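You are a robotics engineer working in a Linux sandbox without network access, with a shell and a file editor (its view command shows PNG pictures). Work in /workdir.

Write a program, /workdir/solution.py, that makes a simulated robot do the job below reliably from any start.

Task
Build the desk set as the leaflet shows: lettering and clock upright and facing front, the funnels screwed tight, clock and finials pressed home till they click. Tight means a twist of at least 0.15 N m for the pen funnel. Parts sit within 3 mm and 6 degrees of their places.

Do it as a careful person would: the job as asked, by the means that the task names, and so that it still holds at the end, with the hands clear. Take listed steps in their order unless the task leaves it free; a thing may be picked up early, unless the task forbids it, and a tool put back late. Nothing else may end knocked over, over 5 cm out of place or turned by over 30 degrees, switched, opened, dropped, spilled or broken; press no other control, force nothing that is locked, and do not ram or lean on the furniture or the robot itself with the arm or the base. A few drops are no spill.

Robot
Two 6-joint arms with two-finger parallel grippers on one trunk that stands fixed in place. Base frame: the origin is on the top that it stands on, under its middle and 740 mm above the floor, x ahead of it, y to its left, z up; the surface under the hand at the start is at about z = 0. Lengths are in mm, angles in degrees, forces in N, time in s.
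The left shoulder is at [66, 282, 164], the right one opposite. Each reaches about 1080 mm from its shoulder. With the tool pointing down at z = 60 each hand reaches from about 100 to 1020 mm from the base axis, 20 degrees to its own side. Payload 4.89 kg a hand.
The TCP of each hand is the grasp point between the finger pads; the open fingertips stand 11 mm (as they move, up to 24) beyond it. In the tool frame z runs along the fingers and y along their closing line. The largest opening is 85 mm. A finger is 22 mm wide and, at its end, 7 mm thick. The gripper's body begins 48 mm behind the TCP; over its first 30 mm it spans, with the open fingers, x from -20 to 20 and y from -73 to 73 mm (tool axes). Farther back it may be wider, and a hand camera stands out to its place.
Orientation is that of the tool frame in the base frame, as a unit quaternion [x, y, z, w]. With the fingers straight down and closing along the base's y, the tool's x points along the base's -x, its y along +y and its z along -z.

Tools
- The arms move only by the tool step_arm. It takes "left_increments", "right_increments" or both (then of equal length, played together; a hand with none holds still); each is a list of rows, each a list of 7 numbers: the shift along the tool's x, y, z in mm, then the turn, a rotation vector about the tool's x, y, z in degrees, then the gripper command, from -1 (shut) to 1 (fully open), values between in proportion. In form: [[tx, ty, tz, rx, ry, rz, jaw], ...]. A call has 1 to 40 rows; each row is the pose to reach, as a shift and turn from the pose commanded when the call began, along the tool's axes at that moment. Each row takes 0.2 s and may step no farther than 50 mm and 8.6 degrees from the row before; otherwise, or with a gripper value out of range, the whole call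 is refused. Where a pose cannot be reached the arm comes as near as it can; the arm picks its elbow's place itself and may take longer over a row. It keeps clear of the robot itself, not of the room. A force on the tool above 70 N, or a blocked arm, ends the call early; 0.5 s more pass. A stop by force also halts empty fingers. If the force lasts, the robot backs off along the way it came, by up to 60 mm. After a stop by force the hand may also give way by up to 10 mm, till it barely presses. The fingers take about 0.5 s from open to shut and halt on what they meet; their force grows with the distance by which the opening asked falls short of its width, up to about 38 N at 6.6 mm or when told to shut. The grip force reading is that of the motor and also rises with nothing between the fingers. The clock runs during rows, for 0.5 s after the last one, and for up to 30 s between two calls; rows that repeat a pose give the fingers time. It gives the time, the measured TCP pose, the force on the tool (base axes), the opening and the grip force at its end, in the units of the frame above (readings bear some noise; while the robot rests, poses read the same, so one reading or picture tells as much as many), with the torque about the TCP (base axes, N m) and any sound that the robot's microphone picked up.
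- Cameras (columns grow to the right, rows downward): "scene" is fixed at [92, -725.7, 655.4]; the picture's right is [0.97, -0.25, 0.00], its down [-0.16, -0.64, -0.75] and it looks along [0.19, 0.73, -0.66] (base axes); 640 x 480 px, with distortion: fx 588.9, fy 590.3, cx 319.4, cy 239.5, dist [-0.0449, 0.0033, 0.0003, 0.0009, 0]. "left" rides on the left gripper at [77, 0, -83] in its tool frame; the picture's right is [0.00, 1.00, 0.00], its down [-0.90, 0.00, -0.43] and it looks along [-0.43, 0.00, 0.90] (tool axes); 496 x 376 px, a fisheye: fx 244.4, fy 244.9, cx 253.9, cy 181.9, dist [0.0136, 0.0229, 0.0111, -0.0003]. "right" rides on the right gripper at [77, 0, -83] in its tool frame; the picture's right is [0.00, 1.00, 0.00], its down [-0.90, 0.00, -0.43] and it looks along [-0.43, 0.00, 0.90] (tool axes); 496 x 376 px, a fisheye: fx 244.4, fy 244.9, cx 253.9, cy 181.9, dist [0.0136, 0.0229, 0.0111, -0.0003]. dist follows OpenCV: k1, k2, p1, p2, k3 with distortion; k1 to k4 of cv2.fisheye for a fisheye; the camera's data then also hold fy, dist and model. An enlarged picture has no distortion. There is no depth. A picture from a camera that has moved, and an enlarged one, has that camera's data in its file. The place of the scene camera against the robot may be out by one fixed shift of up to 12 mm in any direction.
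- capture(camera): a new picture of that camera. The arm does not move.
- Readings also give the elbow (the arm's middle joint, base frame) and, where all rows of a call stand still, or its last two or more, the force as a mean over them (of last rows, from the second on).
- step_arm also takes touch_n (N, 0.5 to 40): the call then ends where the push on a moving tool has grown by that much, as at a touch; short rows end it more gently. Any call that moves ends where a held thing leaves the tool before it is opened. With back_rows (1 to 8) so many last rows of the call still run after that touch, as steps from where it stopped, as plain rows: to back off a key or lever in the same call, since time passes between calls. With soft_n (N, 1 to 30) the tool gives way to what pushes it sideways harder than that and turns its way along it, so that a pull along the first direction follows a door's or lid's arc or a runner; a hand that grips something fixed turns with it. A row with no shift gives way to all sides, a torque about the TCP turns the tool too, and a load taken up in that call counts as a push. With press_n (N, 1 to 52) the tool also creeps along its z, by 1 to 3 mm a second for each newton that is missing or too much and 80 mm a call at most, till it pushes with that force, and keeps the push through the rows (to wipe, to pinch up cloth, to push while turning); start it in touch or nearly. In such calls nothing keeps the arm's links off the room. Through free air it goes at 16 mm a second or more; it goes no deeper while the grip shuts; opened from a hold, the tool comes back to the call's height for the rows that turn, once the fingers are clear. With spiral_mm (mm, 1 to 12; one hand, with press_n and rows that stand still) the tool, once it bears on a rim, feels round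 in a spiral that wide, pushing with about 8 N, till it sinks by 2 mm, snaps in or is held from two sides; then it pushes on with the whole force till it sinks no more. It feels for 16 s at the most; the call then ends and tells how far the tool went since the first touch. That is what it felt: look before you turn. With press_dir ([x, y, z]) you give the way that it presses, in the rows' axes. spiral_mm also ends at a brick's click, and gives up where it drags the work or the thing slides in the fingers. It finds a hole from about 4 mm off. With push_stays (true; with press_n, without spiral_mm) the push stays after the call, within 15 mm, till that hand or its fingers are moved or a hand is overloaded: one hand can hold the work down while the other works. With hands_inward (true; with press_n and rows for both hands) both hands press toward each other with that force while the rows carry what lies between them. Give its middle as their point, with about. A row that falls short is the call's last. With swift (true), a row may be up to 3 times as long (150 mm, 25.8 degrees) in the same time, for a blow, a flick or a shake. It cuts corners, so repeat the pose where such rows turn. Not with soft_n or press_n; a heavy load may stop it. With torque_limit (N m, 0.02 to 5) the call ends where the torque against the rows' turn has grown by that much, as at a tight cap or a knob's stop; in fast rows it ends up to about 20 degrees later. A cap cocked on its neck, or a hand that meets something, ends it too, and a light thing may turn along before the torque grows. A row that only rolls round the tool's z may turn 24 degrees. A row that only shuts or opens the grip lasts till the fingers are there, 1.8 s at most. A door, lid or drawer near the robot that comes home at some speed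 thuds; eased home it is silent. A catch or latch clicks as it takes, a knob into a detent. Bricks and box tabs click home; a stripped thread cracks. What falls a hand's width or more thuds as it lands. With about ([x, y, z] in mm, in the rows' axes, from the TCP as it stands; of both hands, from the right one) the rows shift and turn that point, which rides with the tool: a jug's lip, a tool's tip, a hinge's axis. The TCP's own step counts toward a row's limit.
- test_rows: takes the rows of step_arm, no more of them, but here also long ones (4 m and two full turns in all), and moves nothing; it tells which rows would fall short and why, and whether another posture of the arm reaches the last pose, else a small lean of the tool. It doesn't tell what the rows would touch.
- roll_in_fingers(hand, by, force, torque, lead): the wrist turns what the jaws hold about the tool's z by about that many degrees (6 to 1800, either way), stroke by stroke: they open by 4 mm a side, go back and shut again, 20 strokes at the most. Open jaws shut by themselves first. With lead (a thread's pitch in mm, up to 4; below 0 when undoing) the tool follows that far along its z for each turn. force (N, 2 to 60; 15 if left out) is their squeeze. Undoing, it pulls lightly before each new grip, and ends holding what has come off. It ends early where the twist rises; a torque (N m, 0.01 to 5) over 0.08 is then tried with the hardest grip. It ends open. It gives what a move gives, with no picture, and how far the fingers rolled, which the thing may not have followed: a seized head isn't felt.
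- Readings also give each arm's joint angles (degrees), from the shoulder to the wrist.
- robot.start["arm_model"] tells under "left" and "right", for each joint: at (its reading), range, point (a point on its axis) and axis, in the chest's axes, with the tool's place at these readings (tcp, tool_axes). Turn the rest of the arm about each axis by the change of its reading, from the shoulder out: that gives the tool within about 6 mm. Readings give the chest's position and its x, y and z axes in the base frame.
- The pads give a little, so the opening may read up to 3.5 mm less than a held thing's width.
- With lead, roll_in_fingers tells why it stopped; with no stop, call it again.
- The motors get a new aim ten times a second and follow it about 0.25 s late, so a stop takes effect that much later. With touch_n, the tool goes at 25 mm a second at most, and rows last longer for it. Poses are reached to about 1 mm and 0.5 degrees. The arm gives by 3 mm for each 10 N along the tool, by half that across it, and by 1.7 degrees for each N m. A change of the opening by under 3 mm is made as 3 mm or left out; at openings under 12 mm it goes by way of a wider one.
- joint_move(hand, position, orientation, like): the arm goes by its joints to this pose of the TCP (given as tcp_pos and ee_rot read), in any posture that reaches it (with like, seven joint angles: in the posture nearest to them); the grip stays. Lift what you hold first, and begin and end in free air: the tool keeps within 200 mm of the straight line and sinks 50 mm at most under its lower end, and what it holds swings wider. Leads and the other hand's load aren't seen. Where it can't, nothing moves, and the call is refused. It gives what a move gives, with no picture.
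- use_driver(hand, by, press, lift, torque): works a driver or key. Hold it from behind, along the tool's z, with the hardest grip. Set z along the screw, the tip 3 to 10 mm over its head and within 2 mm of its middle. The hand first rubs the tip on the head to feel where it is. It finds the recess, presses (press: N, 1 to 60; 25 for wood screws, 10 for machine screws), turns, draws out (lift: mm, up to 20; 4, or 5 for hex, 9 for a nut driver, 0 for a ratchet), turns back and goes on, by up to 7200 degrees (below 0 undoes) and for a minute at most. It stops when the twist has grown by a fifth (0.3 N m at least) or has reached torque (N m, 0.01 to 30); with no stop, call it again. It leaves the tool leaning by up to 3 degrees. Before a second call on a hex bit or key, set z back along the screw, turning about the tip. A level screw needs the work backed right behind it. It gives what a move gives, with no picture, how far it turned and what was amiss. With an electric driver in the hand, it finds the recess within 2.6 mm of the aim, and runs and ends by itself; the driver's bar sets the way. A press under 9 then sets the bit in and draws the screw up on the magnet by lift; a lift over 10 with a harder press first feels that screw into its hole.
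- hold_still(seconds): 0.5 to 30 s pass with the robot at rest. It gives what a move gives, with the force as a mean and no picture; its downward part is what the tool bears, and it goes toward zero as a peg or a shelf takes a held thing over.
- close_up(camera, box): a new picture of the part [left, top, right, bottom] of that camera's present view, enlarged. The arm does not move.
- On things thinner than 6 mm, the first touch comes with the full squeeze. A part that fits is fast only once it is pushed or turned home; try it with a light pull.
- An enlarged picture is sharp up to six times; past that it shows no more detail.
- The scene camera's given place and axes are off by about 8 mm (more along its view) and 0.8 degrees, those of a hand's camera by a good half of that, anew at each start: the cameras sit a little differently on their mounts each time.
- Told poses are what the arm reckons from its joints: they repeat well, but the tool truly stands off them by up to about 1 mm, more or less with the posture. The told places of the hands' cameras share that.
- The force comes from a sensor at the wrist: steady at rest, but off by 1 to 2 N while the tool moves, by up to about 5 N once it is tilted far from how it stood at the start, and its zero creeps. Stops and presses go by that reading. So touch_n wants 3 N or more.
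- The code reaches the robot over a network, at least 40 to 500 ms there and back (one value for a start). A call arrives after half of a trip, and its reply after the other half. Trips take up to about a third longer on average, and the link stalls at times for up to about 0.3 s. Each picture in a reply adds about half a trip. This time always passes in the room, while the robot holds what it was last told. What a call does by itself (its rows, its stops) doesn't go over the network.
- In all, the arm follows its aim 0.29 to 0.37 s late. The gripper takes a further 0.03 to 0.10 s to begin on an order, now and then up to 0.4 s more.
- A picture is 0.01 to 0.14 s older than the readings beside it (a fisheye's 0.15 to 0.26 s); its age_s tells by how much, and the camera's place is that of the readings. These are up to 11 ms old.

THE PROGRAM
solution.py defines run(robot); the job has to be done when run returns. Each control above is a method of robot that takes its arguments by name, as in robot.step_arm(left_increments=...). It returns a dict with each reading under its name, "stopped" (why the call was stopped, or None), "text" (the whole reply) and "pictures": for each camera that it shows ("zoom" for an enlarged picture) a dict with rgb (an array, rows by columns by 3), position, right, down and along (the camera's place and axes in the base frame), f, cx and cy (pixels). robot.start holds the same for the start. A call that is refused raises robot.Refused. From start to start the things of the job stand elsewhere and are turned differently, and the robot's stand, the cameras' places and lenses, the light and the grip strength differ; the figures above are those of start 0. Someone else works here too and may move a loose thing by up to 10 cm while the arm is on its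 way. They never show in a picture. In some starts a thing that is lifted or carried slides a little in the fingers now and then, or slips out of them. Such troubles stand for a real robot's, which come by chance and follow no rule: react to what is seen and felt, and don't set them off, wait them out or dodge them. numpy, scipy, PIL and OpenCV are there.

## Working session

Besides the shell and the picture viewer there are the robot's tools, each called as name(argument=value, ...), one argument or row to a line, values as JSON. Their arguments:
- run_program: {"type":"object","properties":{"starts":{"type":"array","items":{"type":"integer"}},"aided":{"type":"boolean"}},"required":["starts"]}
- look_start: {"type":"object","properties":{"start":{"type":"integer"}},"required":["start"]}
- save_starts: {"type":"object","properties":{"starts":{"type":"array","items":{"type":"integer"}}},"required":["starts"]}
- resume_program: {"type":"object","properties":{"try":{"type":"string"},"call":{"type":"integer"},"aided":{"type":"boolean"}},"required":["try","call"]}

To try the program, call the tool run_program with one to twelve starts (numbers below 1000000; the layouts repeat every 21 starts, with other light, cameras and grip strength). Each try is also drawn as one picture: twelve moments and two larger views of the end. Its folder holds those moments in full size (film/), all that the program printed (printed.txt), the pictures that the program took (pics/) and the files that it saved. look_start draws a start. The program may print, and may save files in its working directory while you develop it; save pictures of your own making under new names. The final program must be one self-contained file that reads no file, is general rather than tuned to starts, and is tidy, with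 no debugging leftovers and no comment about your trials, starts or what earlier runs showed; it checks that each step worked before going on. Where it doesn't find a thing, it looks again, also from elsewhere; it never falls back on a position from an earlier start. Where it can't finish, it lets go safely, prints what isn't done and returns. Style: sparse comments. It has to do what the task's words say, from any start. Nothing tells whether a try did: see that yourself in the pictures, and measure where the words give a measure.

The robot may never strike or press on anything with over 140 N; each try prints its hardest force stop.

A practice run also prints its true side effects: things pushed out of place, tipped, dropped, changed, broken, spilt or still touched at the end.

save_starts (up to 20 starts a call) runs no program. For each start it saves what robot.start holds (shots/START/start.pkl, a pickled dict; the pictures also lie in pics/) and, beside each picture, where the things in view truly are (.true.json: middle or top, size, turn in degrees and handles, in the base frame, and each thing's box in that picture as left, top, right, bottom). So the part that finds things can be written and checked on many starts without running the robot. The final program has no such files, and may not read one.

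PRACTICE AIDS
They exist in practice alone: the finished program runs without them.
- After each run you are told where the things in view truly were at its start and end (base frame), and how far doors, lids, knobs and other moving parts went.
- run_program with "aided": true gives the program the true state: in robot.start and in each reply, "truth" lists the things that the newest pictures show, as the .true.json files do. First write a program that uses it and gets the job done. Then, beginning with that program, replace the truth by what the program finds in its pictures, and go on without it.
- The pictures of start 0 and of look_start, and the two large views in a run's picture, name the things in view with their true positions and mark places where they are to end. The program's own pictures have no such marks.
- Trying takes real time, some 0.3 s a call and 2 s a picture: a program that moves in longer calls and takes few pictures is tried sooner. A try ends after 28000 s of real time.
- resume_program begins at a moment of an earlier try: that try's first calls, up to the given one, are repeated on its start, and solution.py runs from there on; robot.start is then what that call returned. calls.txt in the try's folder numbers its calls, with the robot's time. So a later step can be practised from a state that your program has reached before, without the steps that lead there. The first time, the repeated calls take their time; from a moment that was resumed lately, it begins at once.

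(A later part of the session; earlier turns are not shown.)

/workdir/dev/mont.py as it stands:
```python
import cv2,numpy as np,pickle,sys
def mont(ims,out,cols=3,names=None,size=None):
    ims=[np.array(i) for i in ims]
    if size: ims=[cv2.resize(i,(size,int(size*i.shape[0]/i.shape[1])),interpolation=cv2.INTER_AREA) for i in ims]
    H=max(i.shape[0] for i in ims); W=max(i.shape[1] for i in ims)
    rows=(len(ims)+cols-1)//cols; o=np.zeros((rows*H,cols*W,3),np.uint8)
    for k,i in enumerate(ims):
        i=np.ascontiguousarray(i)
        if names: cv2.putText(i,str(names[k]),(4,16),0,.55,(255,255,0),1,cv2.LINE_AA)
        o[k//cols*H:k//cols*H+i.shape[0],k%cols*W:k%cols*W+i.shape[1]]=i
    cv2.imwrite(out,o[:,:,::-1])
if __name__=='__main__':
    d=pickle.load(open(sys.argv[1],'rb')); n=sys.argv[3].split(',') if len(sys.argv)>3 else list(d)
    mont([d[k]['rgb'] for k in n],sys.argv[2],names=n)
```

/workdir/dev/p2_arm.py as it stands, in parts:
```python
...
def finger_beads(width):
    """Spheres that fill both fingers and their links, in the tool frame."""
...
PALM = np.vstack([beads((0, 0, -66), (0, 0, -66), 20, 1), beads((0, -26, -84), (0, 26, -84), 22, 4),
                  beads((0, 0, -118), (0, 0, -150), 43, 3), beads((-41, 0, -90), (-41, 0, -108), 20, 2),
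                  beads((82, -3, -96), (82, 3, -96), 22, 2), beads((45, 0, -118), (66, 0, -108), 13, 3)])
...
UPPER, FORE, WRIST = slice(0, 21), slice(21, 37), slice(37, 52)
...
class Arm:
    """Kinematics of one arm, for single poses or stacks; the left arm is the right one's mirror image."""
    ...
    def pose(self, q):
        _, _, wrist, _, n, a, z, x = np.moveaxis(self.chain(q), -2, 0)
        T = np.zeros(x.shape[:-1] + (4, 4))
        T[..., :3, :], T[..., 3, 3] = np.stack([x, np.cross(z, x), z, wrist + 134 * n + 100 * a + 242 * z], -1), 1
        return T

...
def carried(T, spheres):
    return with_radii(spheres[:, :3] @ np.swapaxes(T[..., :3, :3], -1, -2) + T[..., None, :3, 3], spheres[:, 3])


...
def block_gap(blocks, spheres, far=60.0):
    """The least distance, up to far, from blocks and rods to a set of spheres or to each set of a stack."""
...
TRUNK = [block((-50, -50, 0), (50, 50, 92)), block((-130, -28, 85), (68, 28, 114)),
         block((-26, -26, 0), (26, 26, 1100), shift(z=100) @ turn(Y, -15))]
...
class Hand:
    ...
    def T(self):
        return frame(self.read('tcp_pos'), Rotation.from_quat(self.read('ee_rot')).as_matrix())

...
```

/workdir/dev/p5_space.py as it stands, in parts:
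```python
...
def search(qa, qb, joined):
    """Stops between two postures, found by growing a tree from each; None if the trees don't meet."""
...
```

View /tmp/o.png

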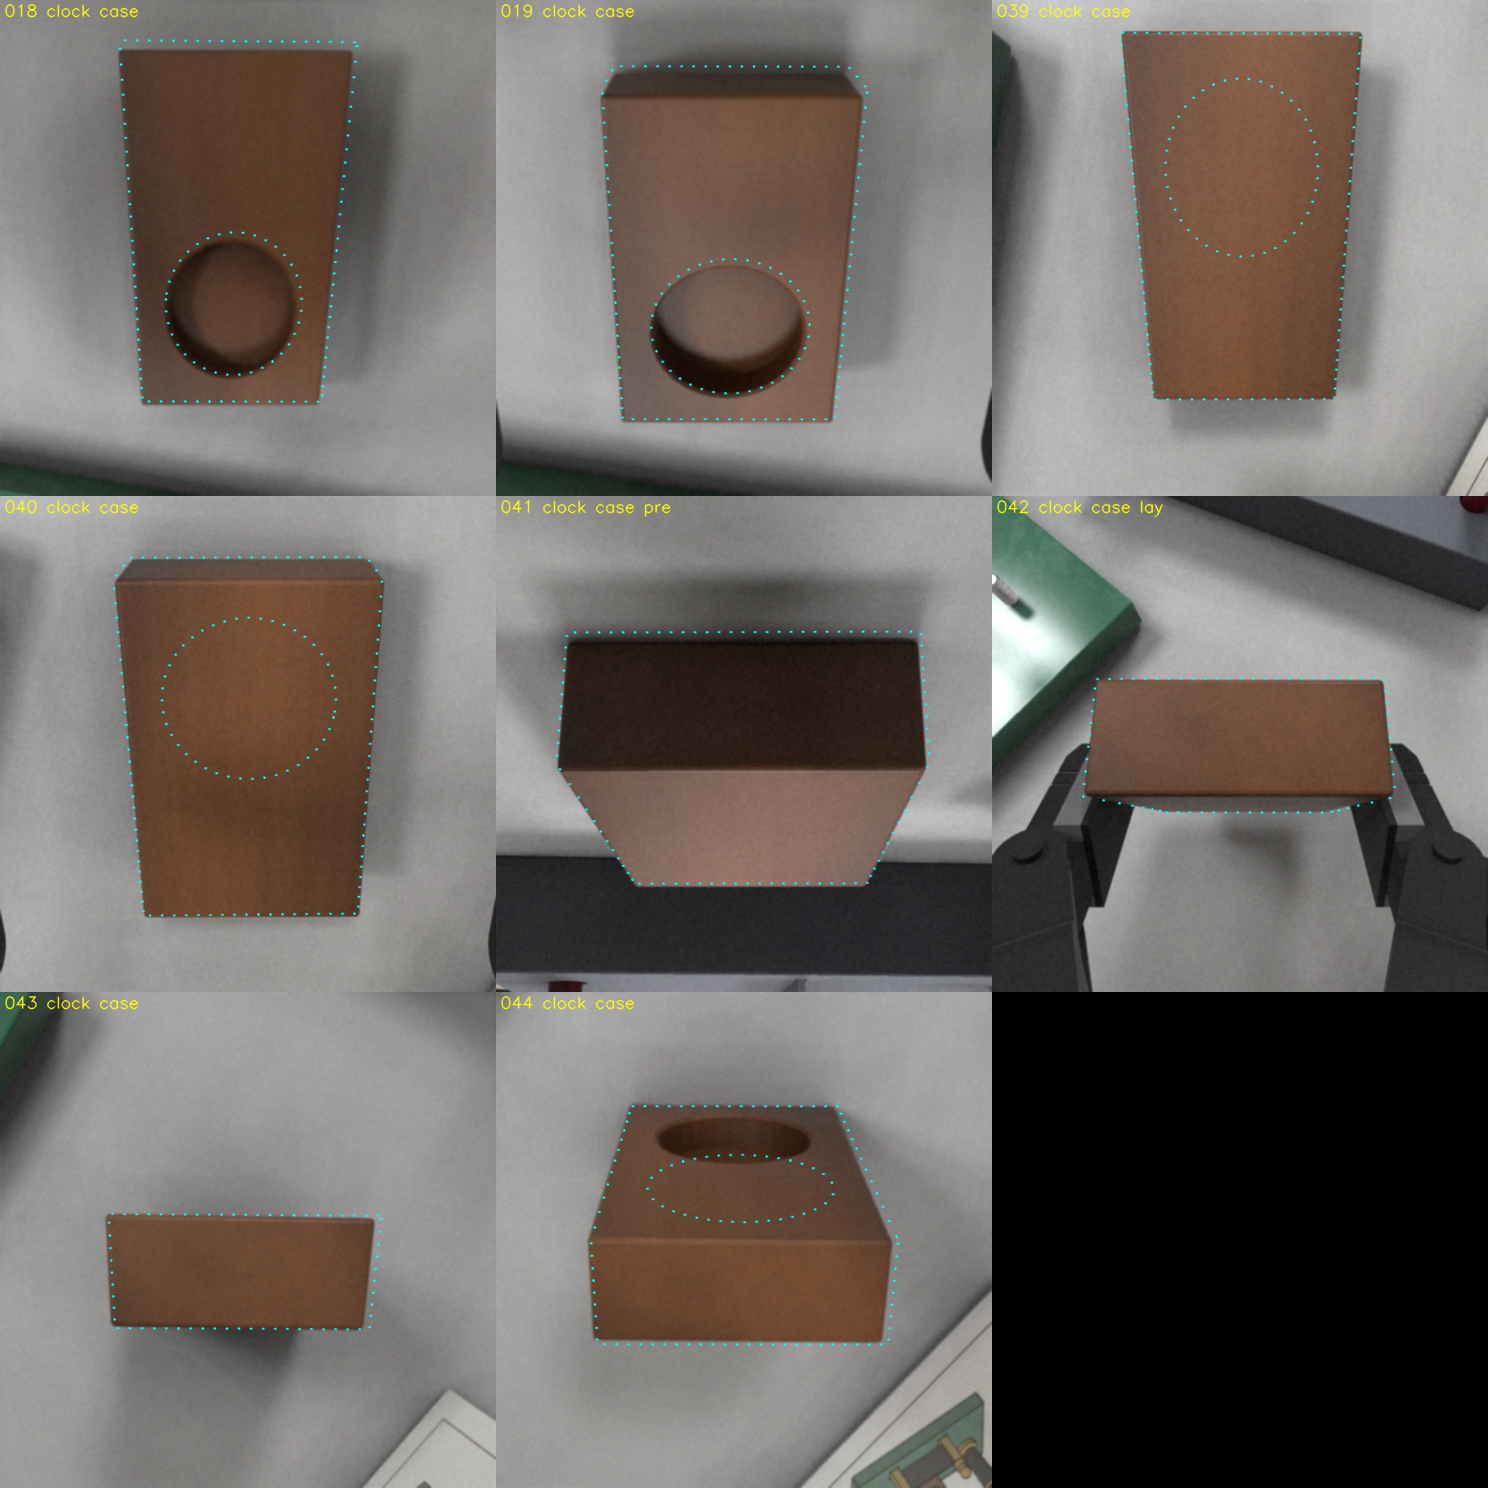

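```bash
cd /workdir && cut -c1-170 runs/029_start9/printed.txt | grep -v -E "  (above) |ckpt|lens" | head -70; ./py dev/show.py 029_start9 | tr ',' '\n' | grep -v survey | tr '\n' ' ' | cut -c1-900
```

```text
  89 found [('base', 293, 10, 20), ('rack', 274, 244, 18), ('sign', 274, 244, 41), ('pillar', 194, 253, 51), ('pillar', 208, 199, 51), ('pen', 340, 287, 81), ('pen', 355,
 114   examined clock case right [0.99] [-1.05 -1.02 -0.65]
 114   marks [ 3.   0.  -1.7  0. ]
 114   at [153.44  40.31  10.53] axis [-0.26  0.97 -0.  ] yaw 14.9 share 0.99 True
 114 clock case right cost 56 tilt 45 to [130. 100.   0.]
 117   pre-grasp [ 0.16  0.01 -0.6   0.07 -0.02  0.13] share 0.99
 122   feel None left 0.08 off [-0.33  0.24 -0.07  0.12 -0.28 -0.2 ] F [ 0.9  1.5 -0.8] 
 124   width 56.0 31.3 F [ 0.8  1.5 -0.7]
 138   load [ 0.1  -0.05  0.63 -0.01  0.8   0.03] share 0.85 56.0
 142   feel stopped in row 5 (right hand): the force on the tool changed by as much as was asked; the commanded pose now lies on the row's line, as far along as the tool 
 149   examined clock case right [1.0] [-0.49  0.42 -0.85]
 149   marks [ 2.7   0.   -1.13  0.  ]
 149   at [129.   100.04  43.5 ] axis [-0.  0.  1.] yaw -140.4 share 0.98 True
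 149 clock case right cost 4 tilt 0 to place
 151   pre-grasp [ 0.13  0.14 -0.41  0.03 -0.    0.  ] share 0.99
 155   feel None left 0.50 off [ 0.21  0.16 -0.49 -0.25 -0.12 -0.06] F [ 0.1 -0.1  0.4] 
 156   width 56.0 31.2 F [0.4 0.1 2.9]
 162   base [-0.11 -0.42 -0.09 -0.   -0.   -0.03] share 1.00
 163   load [-0.64 -0.03 -0.13  0.04  0.16 -0.01] share 0.89 56.0
 163   base [ 0.26  0.31  0.04 -0.01 -0.    0.03] share 1.00
 170   slid None False short -0.96 [-0.11 -0.41  0.97 -0.17 -0.25 -0.05] F [0.9 0.7 7.4] 
 173   verify clock case [-0.03  1.23 -0.95  1.06  0.18  0.07] share 0.80 cover 0.66
 184   examined clock right [1.0] [-1.07 -0.83  0.12]
 184   at [419.03 -29.06   8.94] axis [ 0. -0.  1.] yaw 105.3 share 1.00 True
 184 clock right cost 44 tilt 42 to place
 199   pre-grasp [ 0.43  0.15  0.19 -0.01 -0.03 -0.02] share 1.00
 203   feel None left 1.15 off [ 0.33 -0.07 -1.15 -0.38 -0.28 -0.11] F [-1.4 -1.1  0.8] 
 204   width 44.8 32.1 F [-1.2 -1.   0.8]
 214   base [ 0.39  0.25  0.46  0.01 -0.    0.04] share 0.69
 214   host [ 0.29 -0.22 -0.16  0.08  0.09  0.52] share 0.88
 216   load [ 0.35  0.03 -0.44  0.07 -0.4   0.01] share 0.88 44.8
 216   base [-0.37 -0.07  0.02 -0.01  0.03  0.  ] share 0.74
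 216   host [ 0.01 -0.16 -0.08  0.07  0.08  0.6 ] share 0.84
 230     reply right hand out of reach, approached as far as the arm can row 3 (row 3: the arm would meet the robot's body; short by 1.0 mm and 0.0 degrees)
 230     balk right [73.4, 31.0, 109.9, 103.2, 153.3, 65.6] [27.1, 12.0, 116.9, 116.3, 68.0, 59.0] 44.8 0.0 gap 43.6 (np.int64(47), np.int64(8)) trunk 25.1
 234   squeeze short 6.62 -0.19347992154534832 0.006142427721341652 
 235   squeeze short 4.94 1.5401646135495666 2.4507500406923546 
 237   squeeze short 4.31 3.442719359304463 4.939886978804638 
 239   squeeze short 3.52 7.278540989420964 8.18298398884241 
 240   squeeze short 3.29 9.29933419297323 10.185349909230652 
 242   squeeze short 3.80 11.01455144490412 11.513607318070845 
 244   squeeze short 4.28 13.116728539925706 14.108697858537814 
 246   squeeze short 4.48 13.60964198537109 14.758236659200497 
 247   squeeze short 4.99 14.864190261555184 17.24737359731278 
 249   squeeze short 5.01 17.079995717744676 20.52885750477048 
 251   squeeze short 4.30 20.246318932942593 23.75813732827369 
 252   squeeze short 3.88 23.802666653414963 26.721760428667334 
 259   eased short 13.53 -0.5113407286094083 -0.7048206501547566
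Trying again: the clock did not click.
 276   base [0.21 0.06 0.05 0.   0.   0.08] share 0.84
 276   host [ 0.01 -0.02  0.18 -1.06  1.35  0.53] share 0.09
Trying again: the seat of the clock is not where it was.
 299 found [('base', 293, 11, 20), ('clock', 291, 10, 72), ('rack', 273, 243, 18), ('sign', 273, 243, 41), ('pillar', 194, 253, 51), ('pillar', 208, 199, 51), ('pen', 340
 330   base [ 1.23 -0.73  0.43  0.   -0.   -0.05] share 0.87
 330   host [-0.01  0.01  0.07 -0.17  0.6  -0.31] share 0.11
Trying again: the seat of the clock is not where it was.
 354 found [('base', 293, 11, 20), ('clock', 195, -150, 317), ('rack', 273, 243, 18), ('sign', 273, 243, 41), ('pillar', 194, 253, 51), ('pillar', 208, 199, 51), ('pen', 
 383   base [ 0.89 -0.69  0.44  0.   -0.    0.02] share 0.87
 383   host [ 0.   -0.05  0.01 -0.58  0.65  0.13] share 0.09
Trying again: the seat of the clock is not where it was.
 406 found [('base', 293, 11, 20), ('clock', 196, -149, 317), ('rack', 273, 243, 18), ('sign', 273, 243, 41), ('pillar', 194, 253, 51), ('pillar', 207, 199, 51), ('pen', 
 436   base [ 0.95 -0.76  0.24  0.   -0.   -0.03] share 0.87
 436   host [-0.04  0.01 -0.04  0.05  0.15  0.41] share 0.08
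Trying again: the seat of the clock is not where it was.
 459 found [('base', 293, 11, 20), ('clock', 196, -150, 316), ('rack', 274, 243, 18), ('sign', 274, 243, 41), ('pillar', 194, 253, 51), ('pillar', 208, 199, 51), ('pen', 
 487   base [ 1.2  -0.96  0.42  0.   -0.01 -0.05] share 0.87
 487   host [-0.   -0.03  0.06 -0.94  0.46  0.27] share 0.08
Trying again: the seat of the clock is not where it was.
 510 found [('base', 293, 10, 20), ('clock', 195, -150, 317), ('rack', 273, 243, 18), ('sign', 273, 243, 41), ('pillar', 194, 253, 51), ('pillar', 208, 199, 51), ('pen', 
 539   base [ 0.95 -0.89  0.29  0.    0.    0.02] share 0.88
 '018 clock case'  '019 clock case'  '020 clock case pre'  '021 clock case lay'  '022 clock case'  '023 clock case'  '024 clock case pre'  '025 clock case seat'  '026 clock case near'  '027 clock case done'  '028 clock'  '029 clock'  '030 clock pre'  '031 clock seat'  '032 clock near'  '033 clock seat'  '052 clock seat'  '071 clock seat'  '090 clock seat'  '109 clock seat'  '128 clock seat' 
```

```bash
cd /workdir && cut -c1-170 runs/029_start12/printed.txt | grep -v -E "  (base) |ckpt|lens" | head -90; ./py dev/show.py 029_start12 | tr ',' '\n' | grep -v survey | tr '\n' ' ' | cut -c1-900
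```

```text
  88 found [('base', 291, -61, 21), ('rack', 172, 181, 18), ('sign', 172, 181, 41), ('pillar', 108, 230, 51), ('pillar', 93, 177, 51), ('pen', 251, 183, 81), ('pen', 237,
 107   examined clock case right [1.0] [0.63 0.4  1.44]
 107   marks [-2.08  0.    3.    0.  ]
 107   at [  87.74 -157.38   11.26] axis [ 1.    0.09 -0.  ] yaw -85.0 share 0.94 True
 107 clock case right cost 57 tilt 35 to [ 130. -134.    0.]
 112   pre-grasp [ 0.21  0.44  0.01  0.16 -0.01 -0.01] share 0.95
 116   feel None left -0.70 off [-0.21 -0.22  0.7   0.04  0.26  0.12] F [-0.9  0.5  0.6] 
 118   width 56.0 31.7 F [-0.9  0.6  0.5]
 130   load [-0.26  0.17  0.98  0.27 -0.12 -0.02] share 0.82 56.0
 134   feel stopped in row 5 (right hand): the force on the tool changed by as much as was asked; the commanded pose now lies on the row's line, as far along as the tool 
 152   examined clock case left [1.0] [ 1.78 -0.85 -1.37]
 152   marks [ 1.2  -1.03  0.   -1.05]
 152   at [ 131.5  -135.06   43.23] axis [-0.  0.  1.] yaw 80.3 share 1.00 True
 152 clock case left cost 4 tilt 0 to place
 153   pre-grasp [-0.04 -0.4  -0.31 -0.08  0.01  0.  ] share 1.00
 157   feel None left 0.35 off [-0.24 -0.38 -0.36 -0.32 -0.02  0.09] F [0.  0.  0.4] 
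 158   width 56.0 31.5 F [ 0.3 -0.2  0.3]
 165   load [-0.19 -0.31  0.17  0.17  0.15  0.01] share 0.93 56.0
 167   above [ 0.36 -0.49  0.58  0.18 -0.05 -0.02]
 168   above [-0.51  0.45 -0.42  0.18 -0.05 -0.02]
 171   slid None False short -1.28 [-0.18  0.47  1.28 -0.05 -0.06 -0.02] F [ 0.3 -1.2  6.9] 
 174   verify clock case [ 0.2  -0.2  -1.12 -0.25  0.08  0.08] share 0.95 cover 0.85
 189   examined clock right [1.0] [-0.3  -0.07  0.93]
 189   at [ 371.02 -394.87    9.67] axis [-0. -0.  1.] yaw 65.6 share 0.99 True
 189 clock right cost 68 tilt 20 to [ 468. -394.    0.]
 196   pre-grasp [ 0.46 -0.08  0.4  -0.02 -0.07  0.13] share 1.00
 200   feel None left 0.02 off [ 0.52  0.27 -0.02  0.24 -0.17 -0.23] F [-0.3  0.4  0.9] 
 202   width 44.8 32.0 F [-0.8  0.2  0.8]
 206   load [ 0.24  0.22  0.24  0.08 -0.07  0.2 ] share 0.89 44.8
 209   feel stopped in row 5 (right hand): the force on the tool changed by as much as was asked; the commanded pose now lies on the row's line, as far along as the tool 
 231   examined clock left [0.88] [ 0.07 -1.37  0.56]
 231   at [ 468.15 -394.79    8.98] axis [ 0. -0.  1.] yaw 79.7 share 1.00 True
 231 clock left cost 13 tilt 50 to place
 239   pre-grasp [ 0.37 -0.01 -0.01  0.1  -0.    0.02] share 1.00
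 243   feel None left -0.53 off [ 0.21  0.23  0.53  0.01 -0.07 -0.58] F [1.1 0.2 1.7] 
 245   width 44.8 31.9 F [1.1 0.2 1.8]
 251   host [ 0.23  0.27 -0.13  0.16  0.22  0.25] share 0.81
 253   load [ 0.18 -0.21 -0.27 -0.32 -0.12  0.05] share 0.80 44.8
 253   host [ 0.49  0.25 -0.    0.25  0.05  0.06] share 0.81
 265   above [ 0.02 -0.1  -0.78 -0.26  0.19 -0.41]
 266   above [ 0.35 -0.07  0.25  0.04  0.19  0.09]
 272   squeeze short 1.49 3.454834870849049 4.102741859495952 
 274   squeeze short 1.30 6.510726148015005 7.175297603186272 
 276   squeeze short 0.89 11.709642920812941 12.374214375984208 
 277   squeeze short 0.69 15.023164360505444 15.662739115890165 
 279   squeeze short 0.81 18.809950424639574 19.973117738339567 
 281   squeeze short 0.23 23.74257026734823 25.03038654568041 
 282   squeeze short 0.13 27.56301979883164 28.45222701778128 
 284   squeeze short 0.34 31.382800261713946 33.47583235777284 
 286   squeeze short 0.44 34.77131180076609 36.69003606692026 
 287   squeeze short 0.32 38.442115667830784 40.260853134838754 
 293   eased short 0.70 0.9135348501350793 1.6360974038410714
Trying again: the clock did not click.
 317   load [ 0.01 -0.05  0.12 -0.08 -0.26  0.05] share 0.91 44.8
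 321   feel None left 0.75 off [ 0.4  -0.86 -0.76  0.32  0.26 -0.12] F [ 1.5 -1.6  1.5] 
 335   examined clock left [0.99] [ 0.85 -0.24  0.16]
 335   at [ 130.3  -109.06    8.62] axis [ 0. -0.  1.] yaw -139.7 share 0.99 True
 335 clock left cost 9 tilt 50 to place
 343   pre-grasp [ 0.18 -0.12  0.05  0.02  0.01  0.03] share 0.99
 346   feel None left -0.15 off [ 0.32 -0.18  0.15 -0.38 -0.21  0.22] F [ 0.7 -2.4 -0.3] 
 348   width 44.8 31.5 F [ 0.7 -2.1 -0.1]
 358   host [ 0.28  0.13 -0.16  0.27  0.21  0.15] share 0.80
 360   load [ 0.48 -0.22  0.72  0.14 -0.14 -0.2 ] share 0.77 44.8
 360   host [ 0.49  0.07 -0.04  0.27  0.09  0.02] share 0.79
 370   above [ 0.15 -0.24  0.27  0.07  0.07 -0.14]
 372   above [-0.61 -0.2  -0.14 -0.16 -0.2   0.18]
 378   squeeze short 0.99 3.944663893675962 5.713528293510798 
 380   squeeze short 1.10 6.942604275934237 8.678258245567417 
 381   squeeze short 1.19 11.510111669021954 12.772409684245538 
 383   squeeze short 0.90 15.48798599289957 16.40148747151711 
 384   squeeze short 0.72 18.544064932558097 19.673486419179593 
 386   squeeze short 0.60 22.272808818230107 22.912251731443444 
 388   squeeze short 0.31 27.3551997067276 28.451399160548952 
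 390   squeeze short 0.42 29.97112151957969 30.8763174899972 
 391   squeeze short 0.51 34.16492745405975 35.25282139968107 
 393   squeeze short -0.10 38.66599078154718 39.66253573956659 
 399   eased short 0.59 0.1494875450021571 0.988239449819377
Trying again: the clock did not click.
 417   host [-0.12  0.26 -0.14  0.17  0.02 -0.4 ] share 0.86
 419   load [ 0.34 -0.04 -0.24  0.13 -1.52 -0.1 ] share 0.81 44.8
 419   host [-0.1   0.22 -0.11  0.24 -0.05 -0.5 ] share 0.82
 432   above [0.87 0.18 0.05 0.16 0.01 0.04]
 433   above [-0.44 -0.01 -0.3   0.16  0.01  0.04]
 439   squeeze short 1.55 3.4057010145611297 5.0997228945802044 
 441   squeeze short 0.95 4.5428283649596 6.054311496126933 
 442   squeeze short 0.54 10.206925449010237 11.252783424982837 
 444   squeeze short 0.74 13.512078806080119 14.964909137044222 
 446   squeeze short 0.06 15.721999670039551 16.85912702043802 
 447   squeeze short 0.18 19.5086368136116 20.38033501219006 
 449   squeeze short 0.25 24.690350799552295 25.744587746982496 
 '018 clock case'  '019 clock case'  '020 clock case pre'  '021 clock case lay'  '022 clock case'  '023 clock case'  '024 clock case pre'  '025 clock case seat'  '026 clock case near'  '027 clock case done'  '028 clock'  '029 clock'  '030 clock pre'  '031 clock lay'  '032 clock'  '033 clock'  '034 clock pre'  '035 clock seat'  '036 clock near'  '037 clock lay'  '038 clock'  '039 clock'  '040 clock pre'  '041 clock seat'  '042 clock near'  '043 clock seat'  '044 clock near'  '045 clock seat'  '046 clock near'  '047 clock seat'  '048 clock near'  '049 clock lay'  '050 clock'  '051 clock'  '052 clock pre'  '053 clock seat'  '054 clock near'  '055 clock seat'  '056 clock near'  '057 clock seat'  '058 clock near'] 
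```

```bash
cd /workdir && for r in 027_start0 027_start1 028_start2 028_start8 028_start14 029_start4 029_start5 029_start7 029_start10 029_start11; do echo "== $r $(grep -E 'clock (left|right) cost.*place' runs/$r/printed.txt | tail -1)"; grep -E "squeeze|eased" runs/$r/printed.txt | awk '{printf "%s/%.0f%s ", $4,$5,($7=="snap"?"*":"")}'; echo; done; sed -n '/ 449   squeeze/,$p' runs/029_start12/printed.txt | grep -E "squeeze|eased|Trying|cost|heard" | awk '/squeeze|eased/{printf "%s/%.0f%s ", $4,$5,($7=="snap"?"*":"");next}{print}' | cut -c1-220; ./py dev/show.py 029_start12 35,36,40,41,42,44,46,54,58
```

```text
== 027_start0  187 clock right cost 27 tilt 42 to place
1.71/5 0.71/12 0.52/15 0.11/19* 0.61/1 
== 027_start1  304 clock right cost 10 tilt 50 to place
1.57/4 1.57/7 1.27/11 0.97/15 0.07/20* 1.07/-0 
== 028_start2  334 clock right cost 22 tilt 35 to place
1.37/6 1.37/9 1.40/14 1.40/15 0.80/20* 0.83/1 
== 028_start8  261 clock left cost 22 tilt 35 to place
1.26/4 1.08/7 0.98/10 0.48/15 0.70/18 -0.09/19* 0.28/1 
== 028_start14  206 clock right cost 21 tilt 57 to place
0.99/3 0.48/10 0.28/13 0.28/17 -0.84/21* 0.13/1 
== 029_start4  236 clock right cost 25 tilt 35 to place
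1.56/4 1.38/6 0.55/11 0.75/16 -0.29/18* 0.96/-2 
== 029_start5  220 clock right cost 36 tilt 42 to place
0.99/5 0.69/10 0.19/14 0.09/18 -0.21/21 -0.51/25 -0.71/29* 0.59/2 
== 029_start7  221 clock right cost 31 tilt 35 to place
1.09/3 0.79/7 0.19/12 -0.21/16 -1.01/18* 0.39/-0 
== 029_start10  263 clock right cost 33 tilt 63 to place
1.78/3 1.40/7 0.82/14 0.35/16 -0.31/19* 1.51/-1 
== 029_start11  226 clock right cost 32 tilt 42 to place
3.83/2 3.62/6 3.12/10 2.81/14 2.21/16* 3.72/-4 
0.25/25 -0.14/28 0.07/32 0.15/36 -0.26/41 0.93/-1 Trying again: the clock did not click.
1.11/5 1.02/8 0.51/13 0.30/16 0.32/19 0.21/23 0.22/28 0.13/31 0.23/35 -0.06/40 0.22/2 Trying again: the clock did not click.
2.05/4 1.87/8 1.15/12 1.39/15 1.20/19 1.09/23 1.10/25 0.91/30 0.68/34 1.01/39 1.05/1 Trying again: the clock did not click.
 628 clock left cost 9 tilt 50 to place
1.52/3 1.33/6 1.20/10 0.94/15 0.94/18 0.72/22 0.33/28 0.53/31 0.33/33 0.22/38 0.71/-0 Trying again: the clock did not click.
0.88/3 0.69/7 0.29/11 0.53/15 0.30/18 0.30/22 0.24/27 0.03/30 -0.00/34 0.12/37 0.41/1 Trying again: the clock did not click.
1.57/4 1.19/7 0.57/12 0.71/16 0.92/20 0.92/24 0.48/27 0.50/32 0.59/36 0.90/1 Trying again: the clock did not click.
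```

View /tmp/o.png

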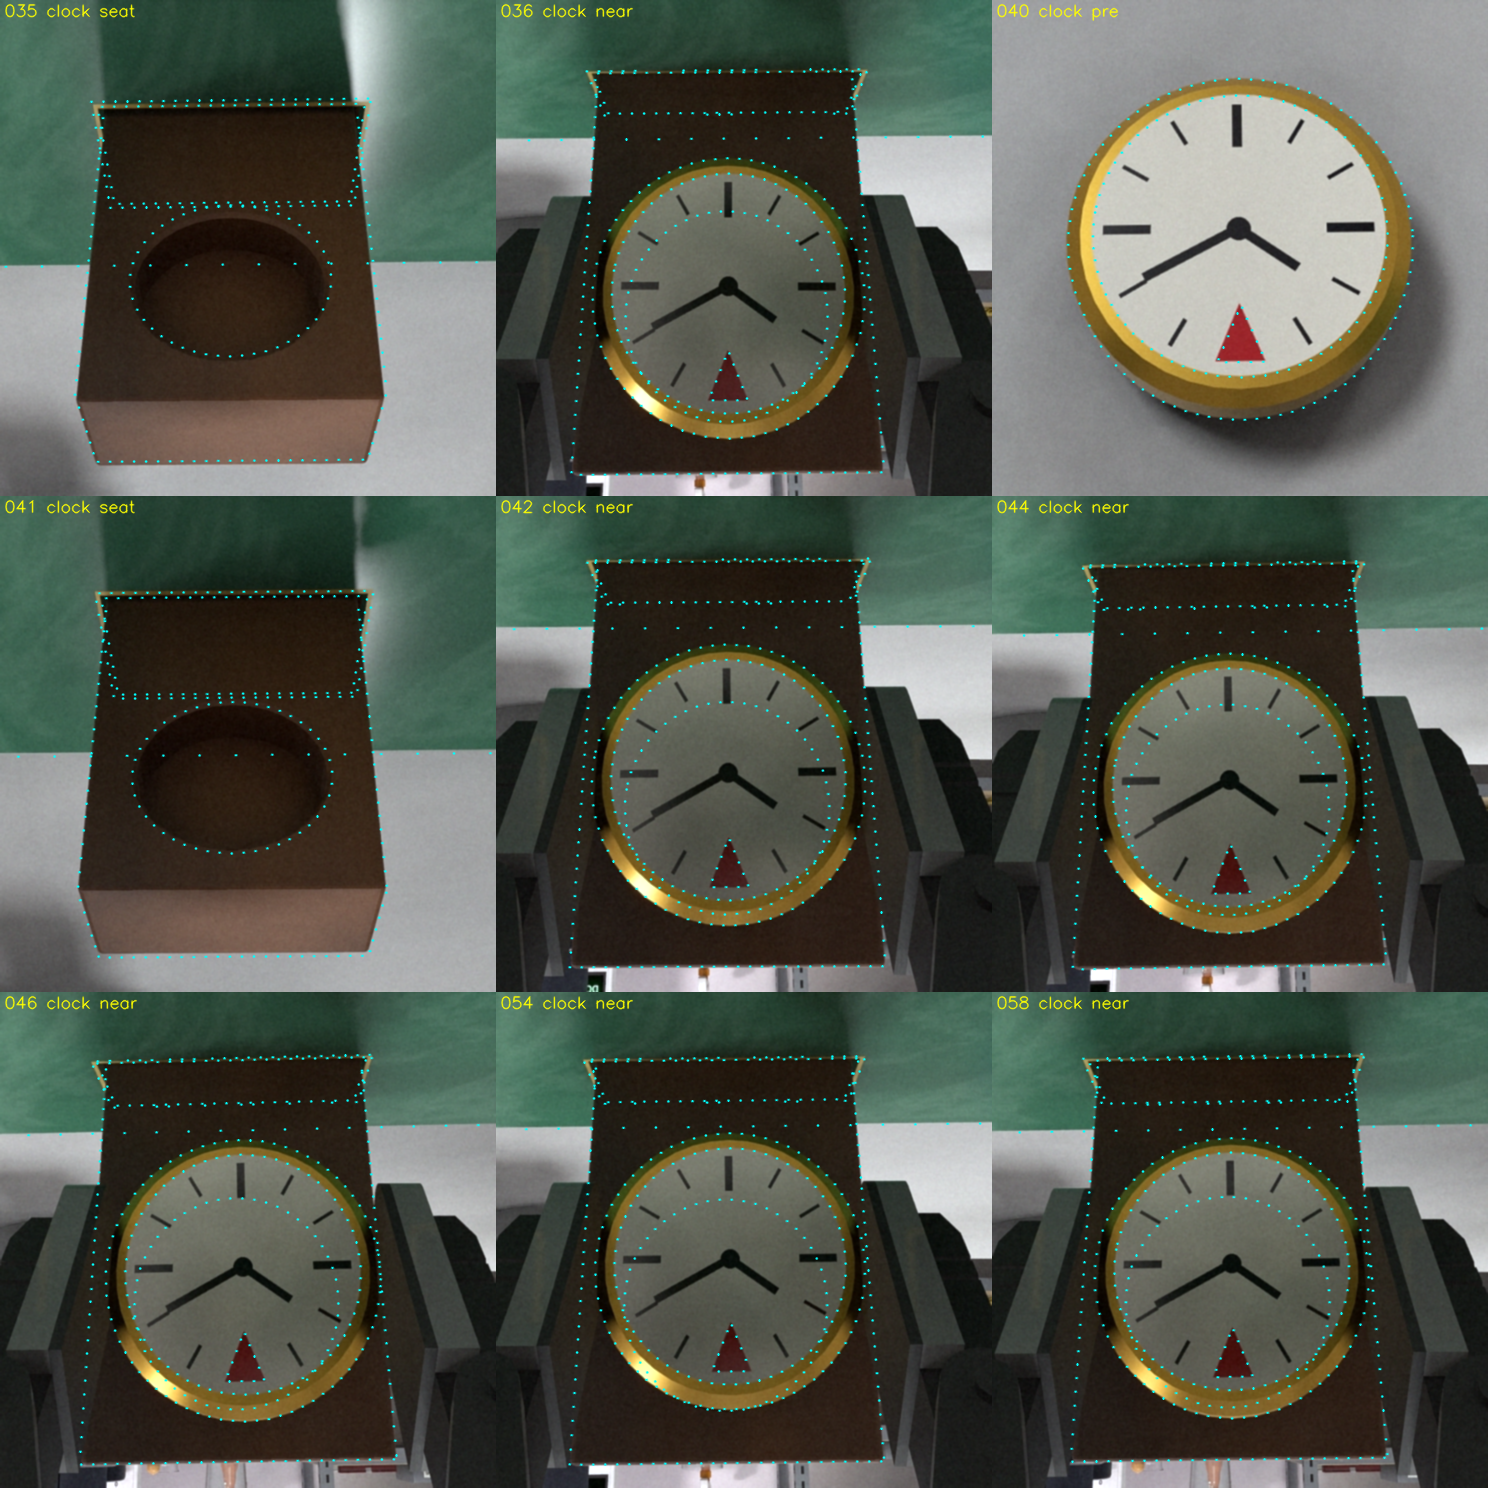

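```bash
cd /workdir && sed -n '/rosette/,$p' runs/029_start7/printed.txt | grep -v found | sed -n '/examined rosette/,$p' | cut -c1-200 | grep -v -E "  (base|above) |ckpt" | head -50; grep -h balk runs/02[6-9]*/printed.txt | cut -c1-220 | awk '!s[$4$5$6]++'
```

```text
 635   examined rosette left [1.0] [ 0.67 -0.69  0.09]
 635   at [115.18 -99.81   4.66] axis [-0.  0.  1.] yaw 2.5 share 1.00 True
 635 rosette left cost 4 tilt 0 to place
 638   pre-grasp [-0.   -0.08  0.03 -0.02 -0.   -0.29] share 1.00
 643   feel None left 0.30 off [-0.21 -0.04 -0.3  -0.08 -0.28  0.31] F [0.3 0.2 0.9] snap
 645   width 31.9 32.0 F [0.3 0.1 1.1]
 652   load [-0.13  0.39 -0.14  0.   -0.34 -0.01] share 0.72 31.9
 660   slid None False short 0.07 [-0.19  0.15 -0.07  0.14  0.2  -0.14] F [ 1.7 -0.3  8.6] 
 664   verify rosette [-0.31 -0.38  0.04 -0.13  0.19 -0.34] share 0.97 cover 0.81
 691   examined rosette right [0.97] [ 0.86 -1.43 -0.47]
 691   at [ 152.58 -366.67    4.46] axis [-0.  0.  1.] yaw -6.3 share 0.97 True
 718   examined rosette left [0.99] [0.77 0.06 0.63]
 718   at [ 153.24 -366.7     4.94] axis [0. 0. 1.] yaw -6.3 share 0.99 True
 718 rosette left cost 72 tilt 42 to [ 494. -368.    0.]
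 721   pre-grasp [-0.01  0.03 -0.17 -0.27  0.24  1.19] share 0.99
 726   feel None left 0.59 off [ 0.36  0.29 -0.6   0.05  0.   -0.23] F [0.3 1.  0.4] 
 727   width 31.9 31.8 F [-0.1  0.5  3.2]
 729     reply left hand out of reach, approached as far as the arm can row 3 (row 3: the arm would meet the robot's body; short by 6.0 mm and 0.0 degrees)
 729     balk left [60.6, 47.3, 82.2, 134.5, 47.9, -82.4] [59.6, -38.1, 100.1, 61.8, 89.7, -0.2] 31.9 84.7 gap 21.8 (np.int64(71), np.int64(0)) trunk 60.0
 729   not taken None 31.9
Trying again: the rosette did not come with the fingers.
 761   examined rosette right [0.97] [ 0.62 -2.1  -0.66]
 761   at [ 153.99 -368.68    4.33] axis [-0.  0.  1.] yaw -7.3 share 0.97 True
 761 rosette right cost 75 tilt 42 to [ 130. -264.    0.]
 764   pre-grasp [-0.19  0.1   0.58 -0.19  0.17 -0.97] share 0.96
 769   feel None left -0.43 off [0.35 0.28 0.43 0.08 0.21 0.08] F [-0.6  0.7  2.5] snap
 771   width 31.9 32.2 F [-1.4  0.6  6.6]
 772     reply right hand out of reach, approached as far as the arm can row 3 (row 3: the arm would meet the robot's body; short by 7.0 mm and 0.0 degrees)
 772     balk right [2.0, -10.4, 152.3, 103.6, 109.7, 157.0] [-20.2, -37.9, 100.1, 62.0, 89.9, -0.1] 31.9 47.6 gap 358.2 (np.int64(21), np.int64(21)) trunk 60.0
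 772   not taken None 31.9
Trying again: the rosette did not come with the fingers.
 803   examined rosette left [1.0] [0.19 0.55 0.14]
 803   at [ 153.91 -368.06    4.9 ] axis [0. 0. 1.] yaw -8.6 share 1.00 True
 803 rosette left cost 79 tilt 42 to [ 130. -264.    0.]
 806   pre-grasp [ 0.16 -0.18 -0.02 -0.25  0.25  0.83] share 1.00
 810   feel None left -0.19 off [ 0.58  0.24  0.17 -0.18 -0.12 -0.18] F [0.1 1.3 0.6] 
 812   width 31.9 32.0 F [-0.4  1.7  3.4]
 814     reply left hand out of reach, approached as far as the arm can row 3 (row 3: the arm would meet the robot's body; short by 6.0 mm and 0.0 degrees)
 814     balk left [60.5, 47.8, 80.3, 131.0, 47.5, -85.9] [59.9, -38.1, 100.1, 62.1, 89.9, 0.1] 31.9 48.1 gap 21.7 (np.int64(71), np.int64(0)) trunk 60.0
 814   not taken None 31.9
Trying again: the rosette did not come with the fingers.
 848   examined rosette right [0.97] [-0.21  0.16 -0.21]
 848   at [ 153.79 -368.13    4.56] axis [0. 0. 1.] yaw -9.8 share 0.97 True
 848 rosette right cost 87 tilt 42 to [ 364. -160.    0.]
 854   pre-grasp [-0.05 -0.    0.49 -0.18  0.17  0.11] share 0.97
 858   feel None left -0.27 off [ 0.01  0.26  0.26 -0.24 -0.04 -0.18] F [-0.4  0.8  1.8] snap
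 860   width 31.9 31.3 F [0.4 0.  3.2]
 862     reply right hand out of reach, approached as far as the arm can row 3 (row 3: the arm would meet the robot's body; short by 6.0 mm and 0.0 degrees)
 862     balk right [1.2, -10.5, 152.2, 103.2, 109.4, 157.5] [-19.6, -37.6, 99.7, 62.0, 90.1, 0.2] 31.9 48.1 gap 359.9 (np.int64(21), np.int64(21)) trunk 60.0
 862   not taken None 31.9
 642     balk left [33.2, -25.5, 158.8, 141.7, 67.0, 112.4] [60.3, -37.7, 99.8, 61.8, 90.1, 0.6] 15.1 10.8 gap 322.4 (np.int64(63), np.int64(67)) trunk 60.0
 475     balk left [71.3, 43.7, 72.7, 116.3, 89.6, -17.8] [95.1, -38.0, 100.1, 62.1, 90.1, 0.0] 32.5 10.8 gap 35.6 (np.int64(84), np.int64(2)) trunk 44.2
 729     balk left [60.6, 47.3, 82.2, 134.5, 47.9, -82.4] [59.6, -38.1, 100.1, 61.8, 89.7, -0.2] 31.9 84.7 gap 21.8 (np.int64(71), np.int64(0)) trunk 60.0
 772     balk right [2.0, -10.4, 152.3, 103.6, 109.7, 157.0] [-20.2, -37.9, 100.1, 62.0, 89.9, -0.1] 31.9 47.6 gap 358.2 (np.int64(21), np.int64(21)) trunk 60.0
 814     balk left [60.5, 47.8, 80.3, 131.0, 47.5, -85.9] [59.9, -38.1, 100.1, 62.1, 89.9, 0.1] 31.9 48.1 gap 21.7 (np.int64(71), np.int64(0)) trunk 60.0
 862     balk right [1.2, -10.5, 152.2, 103.2, 109.4, 157.5] [-19.6, -37.6, 99.7, 62.0, 90.1, 0.2] 31.9 48.1 gap 359.9 (np.int64(21), np.int64(21)) trunk 60.0
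 911     balk left [60.6, 48.1, 79.0, 128.4, 47.7, -87.9] [60.4, -37.8, 100.0, 62.2, 90.3, 0.6] 31.9 48.1 gap 20.6 (np.int64(71), np.int64(0)) trunk 60.0
 962     balk right [-0.6, -10.7, 152.2, 102.8, 108.8, 157.7] [-19.6, -37.8, 99.8, 61.8, 90.1, 0.4] 31.9 48.1 gap 358.3 (np.int64(21), np.int64(21)) trunk 60.0
1016     balk right [-0.2, -11.0, 152.3, 102.8, 108.8, 158.0] [-19.6, -37.8, 99.8, 61.7, 90.1, 0.4] 31.9 48.1 gap 358.0 (np.int64(21), np.int64(21)) trunk 60.0
1083     balk left [64.2, 48.5, 73.4, 122.2, 59.8, -89.0] [19.7, -37.8, 99.8, 61.7, 89.8, -0.4] 31.9 84.7 gap 15.1 (np.int64(71), np.int64(0)) trunk 60.0
 230     balk right [73.4, 31.0, 109.9, 103.2, 153.3, 65.6] [27.1, 12.0, 116.9, 116.3, 68.0, 59.0] 44.8 0.0 gap 43.6 (np.int64(47), np.int64(8)) trunk 25.1
```

```bash
cd /workdir && grep -m1 found runs/029_start7/printed.txt | cut -c1-700; grep -E "Trying" runs/029_start7/printed.txt | head -3; cat > /tmp/b.py <<'E'
from load import *
import re,ast
arms={'left':Arm((60,420)),'right':Arm((60,-420))}
seen=set()
for f in sorted(glob.glob('/workdir/runs/02[6-9]*/printed.txt')):
  for l in open(f):
    m=re.search(r'balk (\w+) (\[.*?\]) (\[.*?\]) ([\d.]+) ([\d.]+)',l)
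    if not m: continue
    a=arms[m[1]]; q=np.array(ast.literal_eval(m[2])); T=a.pose(q); w=float(m[4])
    links=a.links(q); palm=carried(T,PALM); fin=carried(T,finger_beads(w))
    def g(A,B):
        d=np.linalg.norm(A[:,None,:3]-B[:,:3],axis=2)-A[:,3:]-B[:,3]; return '%.0f%s'%(d.min(),tuple(int(i) for i in np.unravel_index(d.argmin(),d.shape)))
    print(f[14:26],m[1],q,'palm-up',g(palm,links[UPPER]),'fin-up',g(fin,links[UPPER]),'wr-up',g(links[WRIST],links[UPPER]),'palm-fore',g(palm,links[FORE]),'wr3-fore',g(links[47:],links[FORE]),'trunk %.0f %.0f'%(block_gap(TRUNK,palm),block_gap(TRUNK,links[6:])), T[:3,3].round())
E
./py /tmp/b.py | awk '!s[$1$3$4]++' | cut -c1-230; ls dev
```

```text
 114 found [('base', 227, -89, 21), ('rack', 195, 166, 18), ('sign', 195, 166, 41), ('pillar', 115, 164, 51), ('pillar', 136, 112, 51), ('pen', 255, 217, 81), ('pen', 277, 170, 81), ('board', 301, -313, 6), ("neighbour's work", 264, -524, 18), ("neighbour's work", 272, 652, 18), ('leaflet', 484, -191, 42), ('clock case', 385, -117, 12), ('rosette', 115, -99, 5), ('finial', 230, -291, 23), ('rosette', 152, -365, 5), ('finial', 224, -362, 19), ('funnel', 370, -281, 41), ('clock', 370, 28, 10), ('funnel', 373, -338, 41)] missing []
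Trying again: the rosette did not come with the fingers.
Trying again: the rosette did not come with the fingers.
Trying again: the rosette did not come with the fingers.
029_start4/p left [ 33.2 -25.5 158.8 141.7  67.  112.4] palm-up 113(7, 8) fin-up 117(41, 8) wr-up 20(5, 11) palm-fore 122(7, 15) wr3-fore 68(0, 15) trunk 60 60 [130. 101.  73.]
029_start5/p left [ 71.3  43.7  72.7 116.3  89.6 -17.8] palm-up 417(10, 20) fin-up 492(125, 20) wr-up 272(5, 20) palm-fore 99(7, 15) wr3-fore 74(1, 15) trunk 60 44 [ 170. -329.   55.]
029_start7/p left [ 60.6  47.3  82.2 134.5  47.9 -82.4] palm-up 419(7, 20) fin-up 467(104, 20) wr-up 277(5, 20) palm-fore 137(7, 15) wr3-fore 62(0, 15) trunk 60 60 [ 160. -361.   33.]
029_start7/p right [  2.  -10.4 152.3 103.6 109.7 157. ] palm-up 52(8, 6) fin-up 18(87, 0) wr-up 69(5, 12) palm-fore 76(7, 15) wr3-fore 68(2, 15) trunk 60 60 [ 161. -364.   33.]
029_start7/p left [ 60.5  47.8  80.3 131.   47.5 -85.9] palm-up 419(7, 20) fin-up 465(104, 20) wr-up 276(5, 20) palm-fore 137(7, 15) wr3-fore 62(0, 15) trunk 60 60 [ 162. -364.   34.]
029_start7/p right [  1.2 -10.5 152.2 103.2 109.4 157.5] palm-up 51(8, 6) fin-up 18(87, 0) wr-up 70(5, 12) palm-fore 77(7, 15) wr3-fore 68(2, 15) trunk 60 60 [ 161. -364.   33.]
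029_start7/p right [ -0.6 -10.7 152.2 102.8 108.8 157.7] palm-up 50(8, 6) fin-up 19(24, 0) wr-up 70(5, 12) palm-fore 78(7, 15) wr3-fore 69(2, 15) trunk 60 60 [ 161. -365.   34.]
029_start7/p right [ -0.2 -11.  152.3 102.8 108.8 158. ] palm-up 49(8, 6) fin-up 18(24, 0) wr-up 69(5, 12) palm-fore 78(7, 15) wr3-fore 69(2, 15) trunk 60 60 [ 160. -364.   34.]
029_start7/p left [ 64.2  48.5  73.4 122.2  59.8 -89. ] palm-up 425(7, 20) fin-up 467(104, 20) wr-up 273(5, 20) palm-fore 128(7, 15) wr3-fore 65(0, 15) trunk 60 60 [ 157. -369.   30.]
029_start9/p right [ 73.4  31.  109.9 103.2 153.3  65.6] palm-up 345(10, 0) fin-up 380(119, 15) wr-up 246(5, 17) palm-fore 28(6, 15) wr3-fore 30(4, 15) trunk 60 25 [276.  15.  77.]
an4.py
an5.py
brief.sh
build.sh
ck.py
dims.py
ed.py
fake.py
load.py
mont.py
ov.py
p0_dbg.py
p1_core.py
p2_arm.py
p3_view.py
p4_kinds.py
p4_sight.py
p4_tfind.py
p5_space.py
p6_plan.py
p7_work.py
p8_dbg.py
resume.sh
show.py
tclock.py
tfind.py
tplan.py
tplan2.py
why.py
x1.py
x2.py
x3.py
x4.py
x5.py
x6.py
x7.py
x8.py
xlib.py
xlib2.py
```

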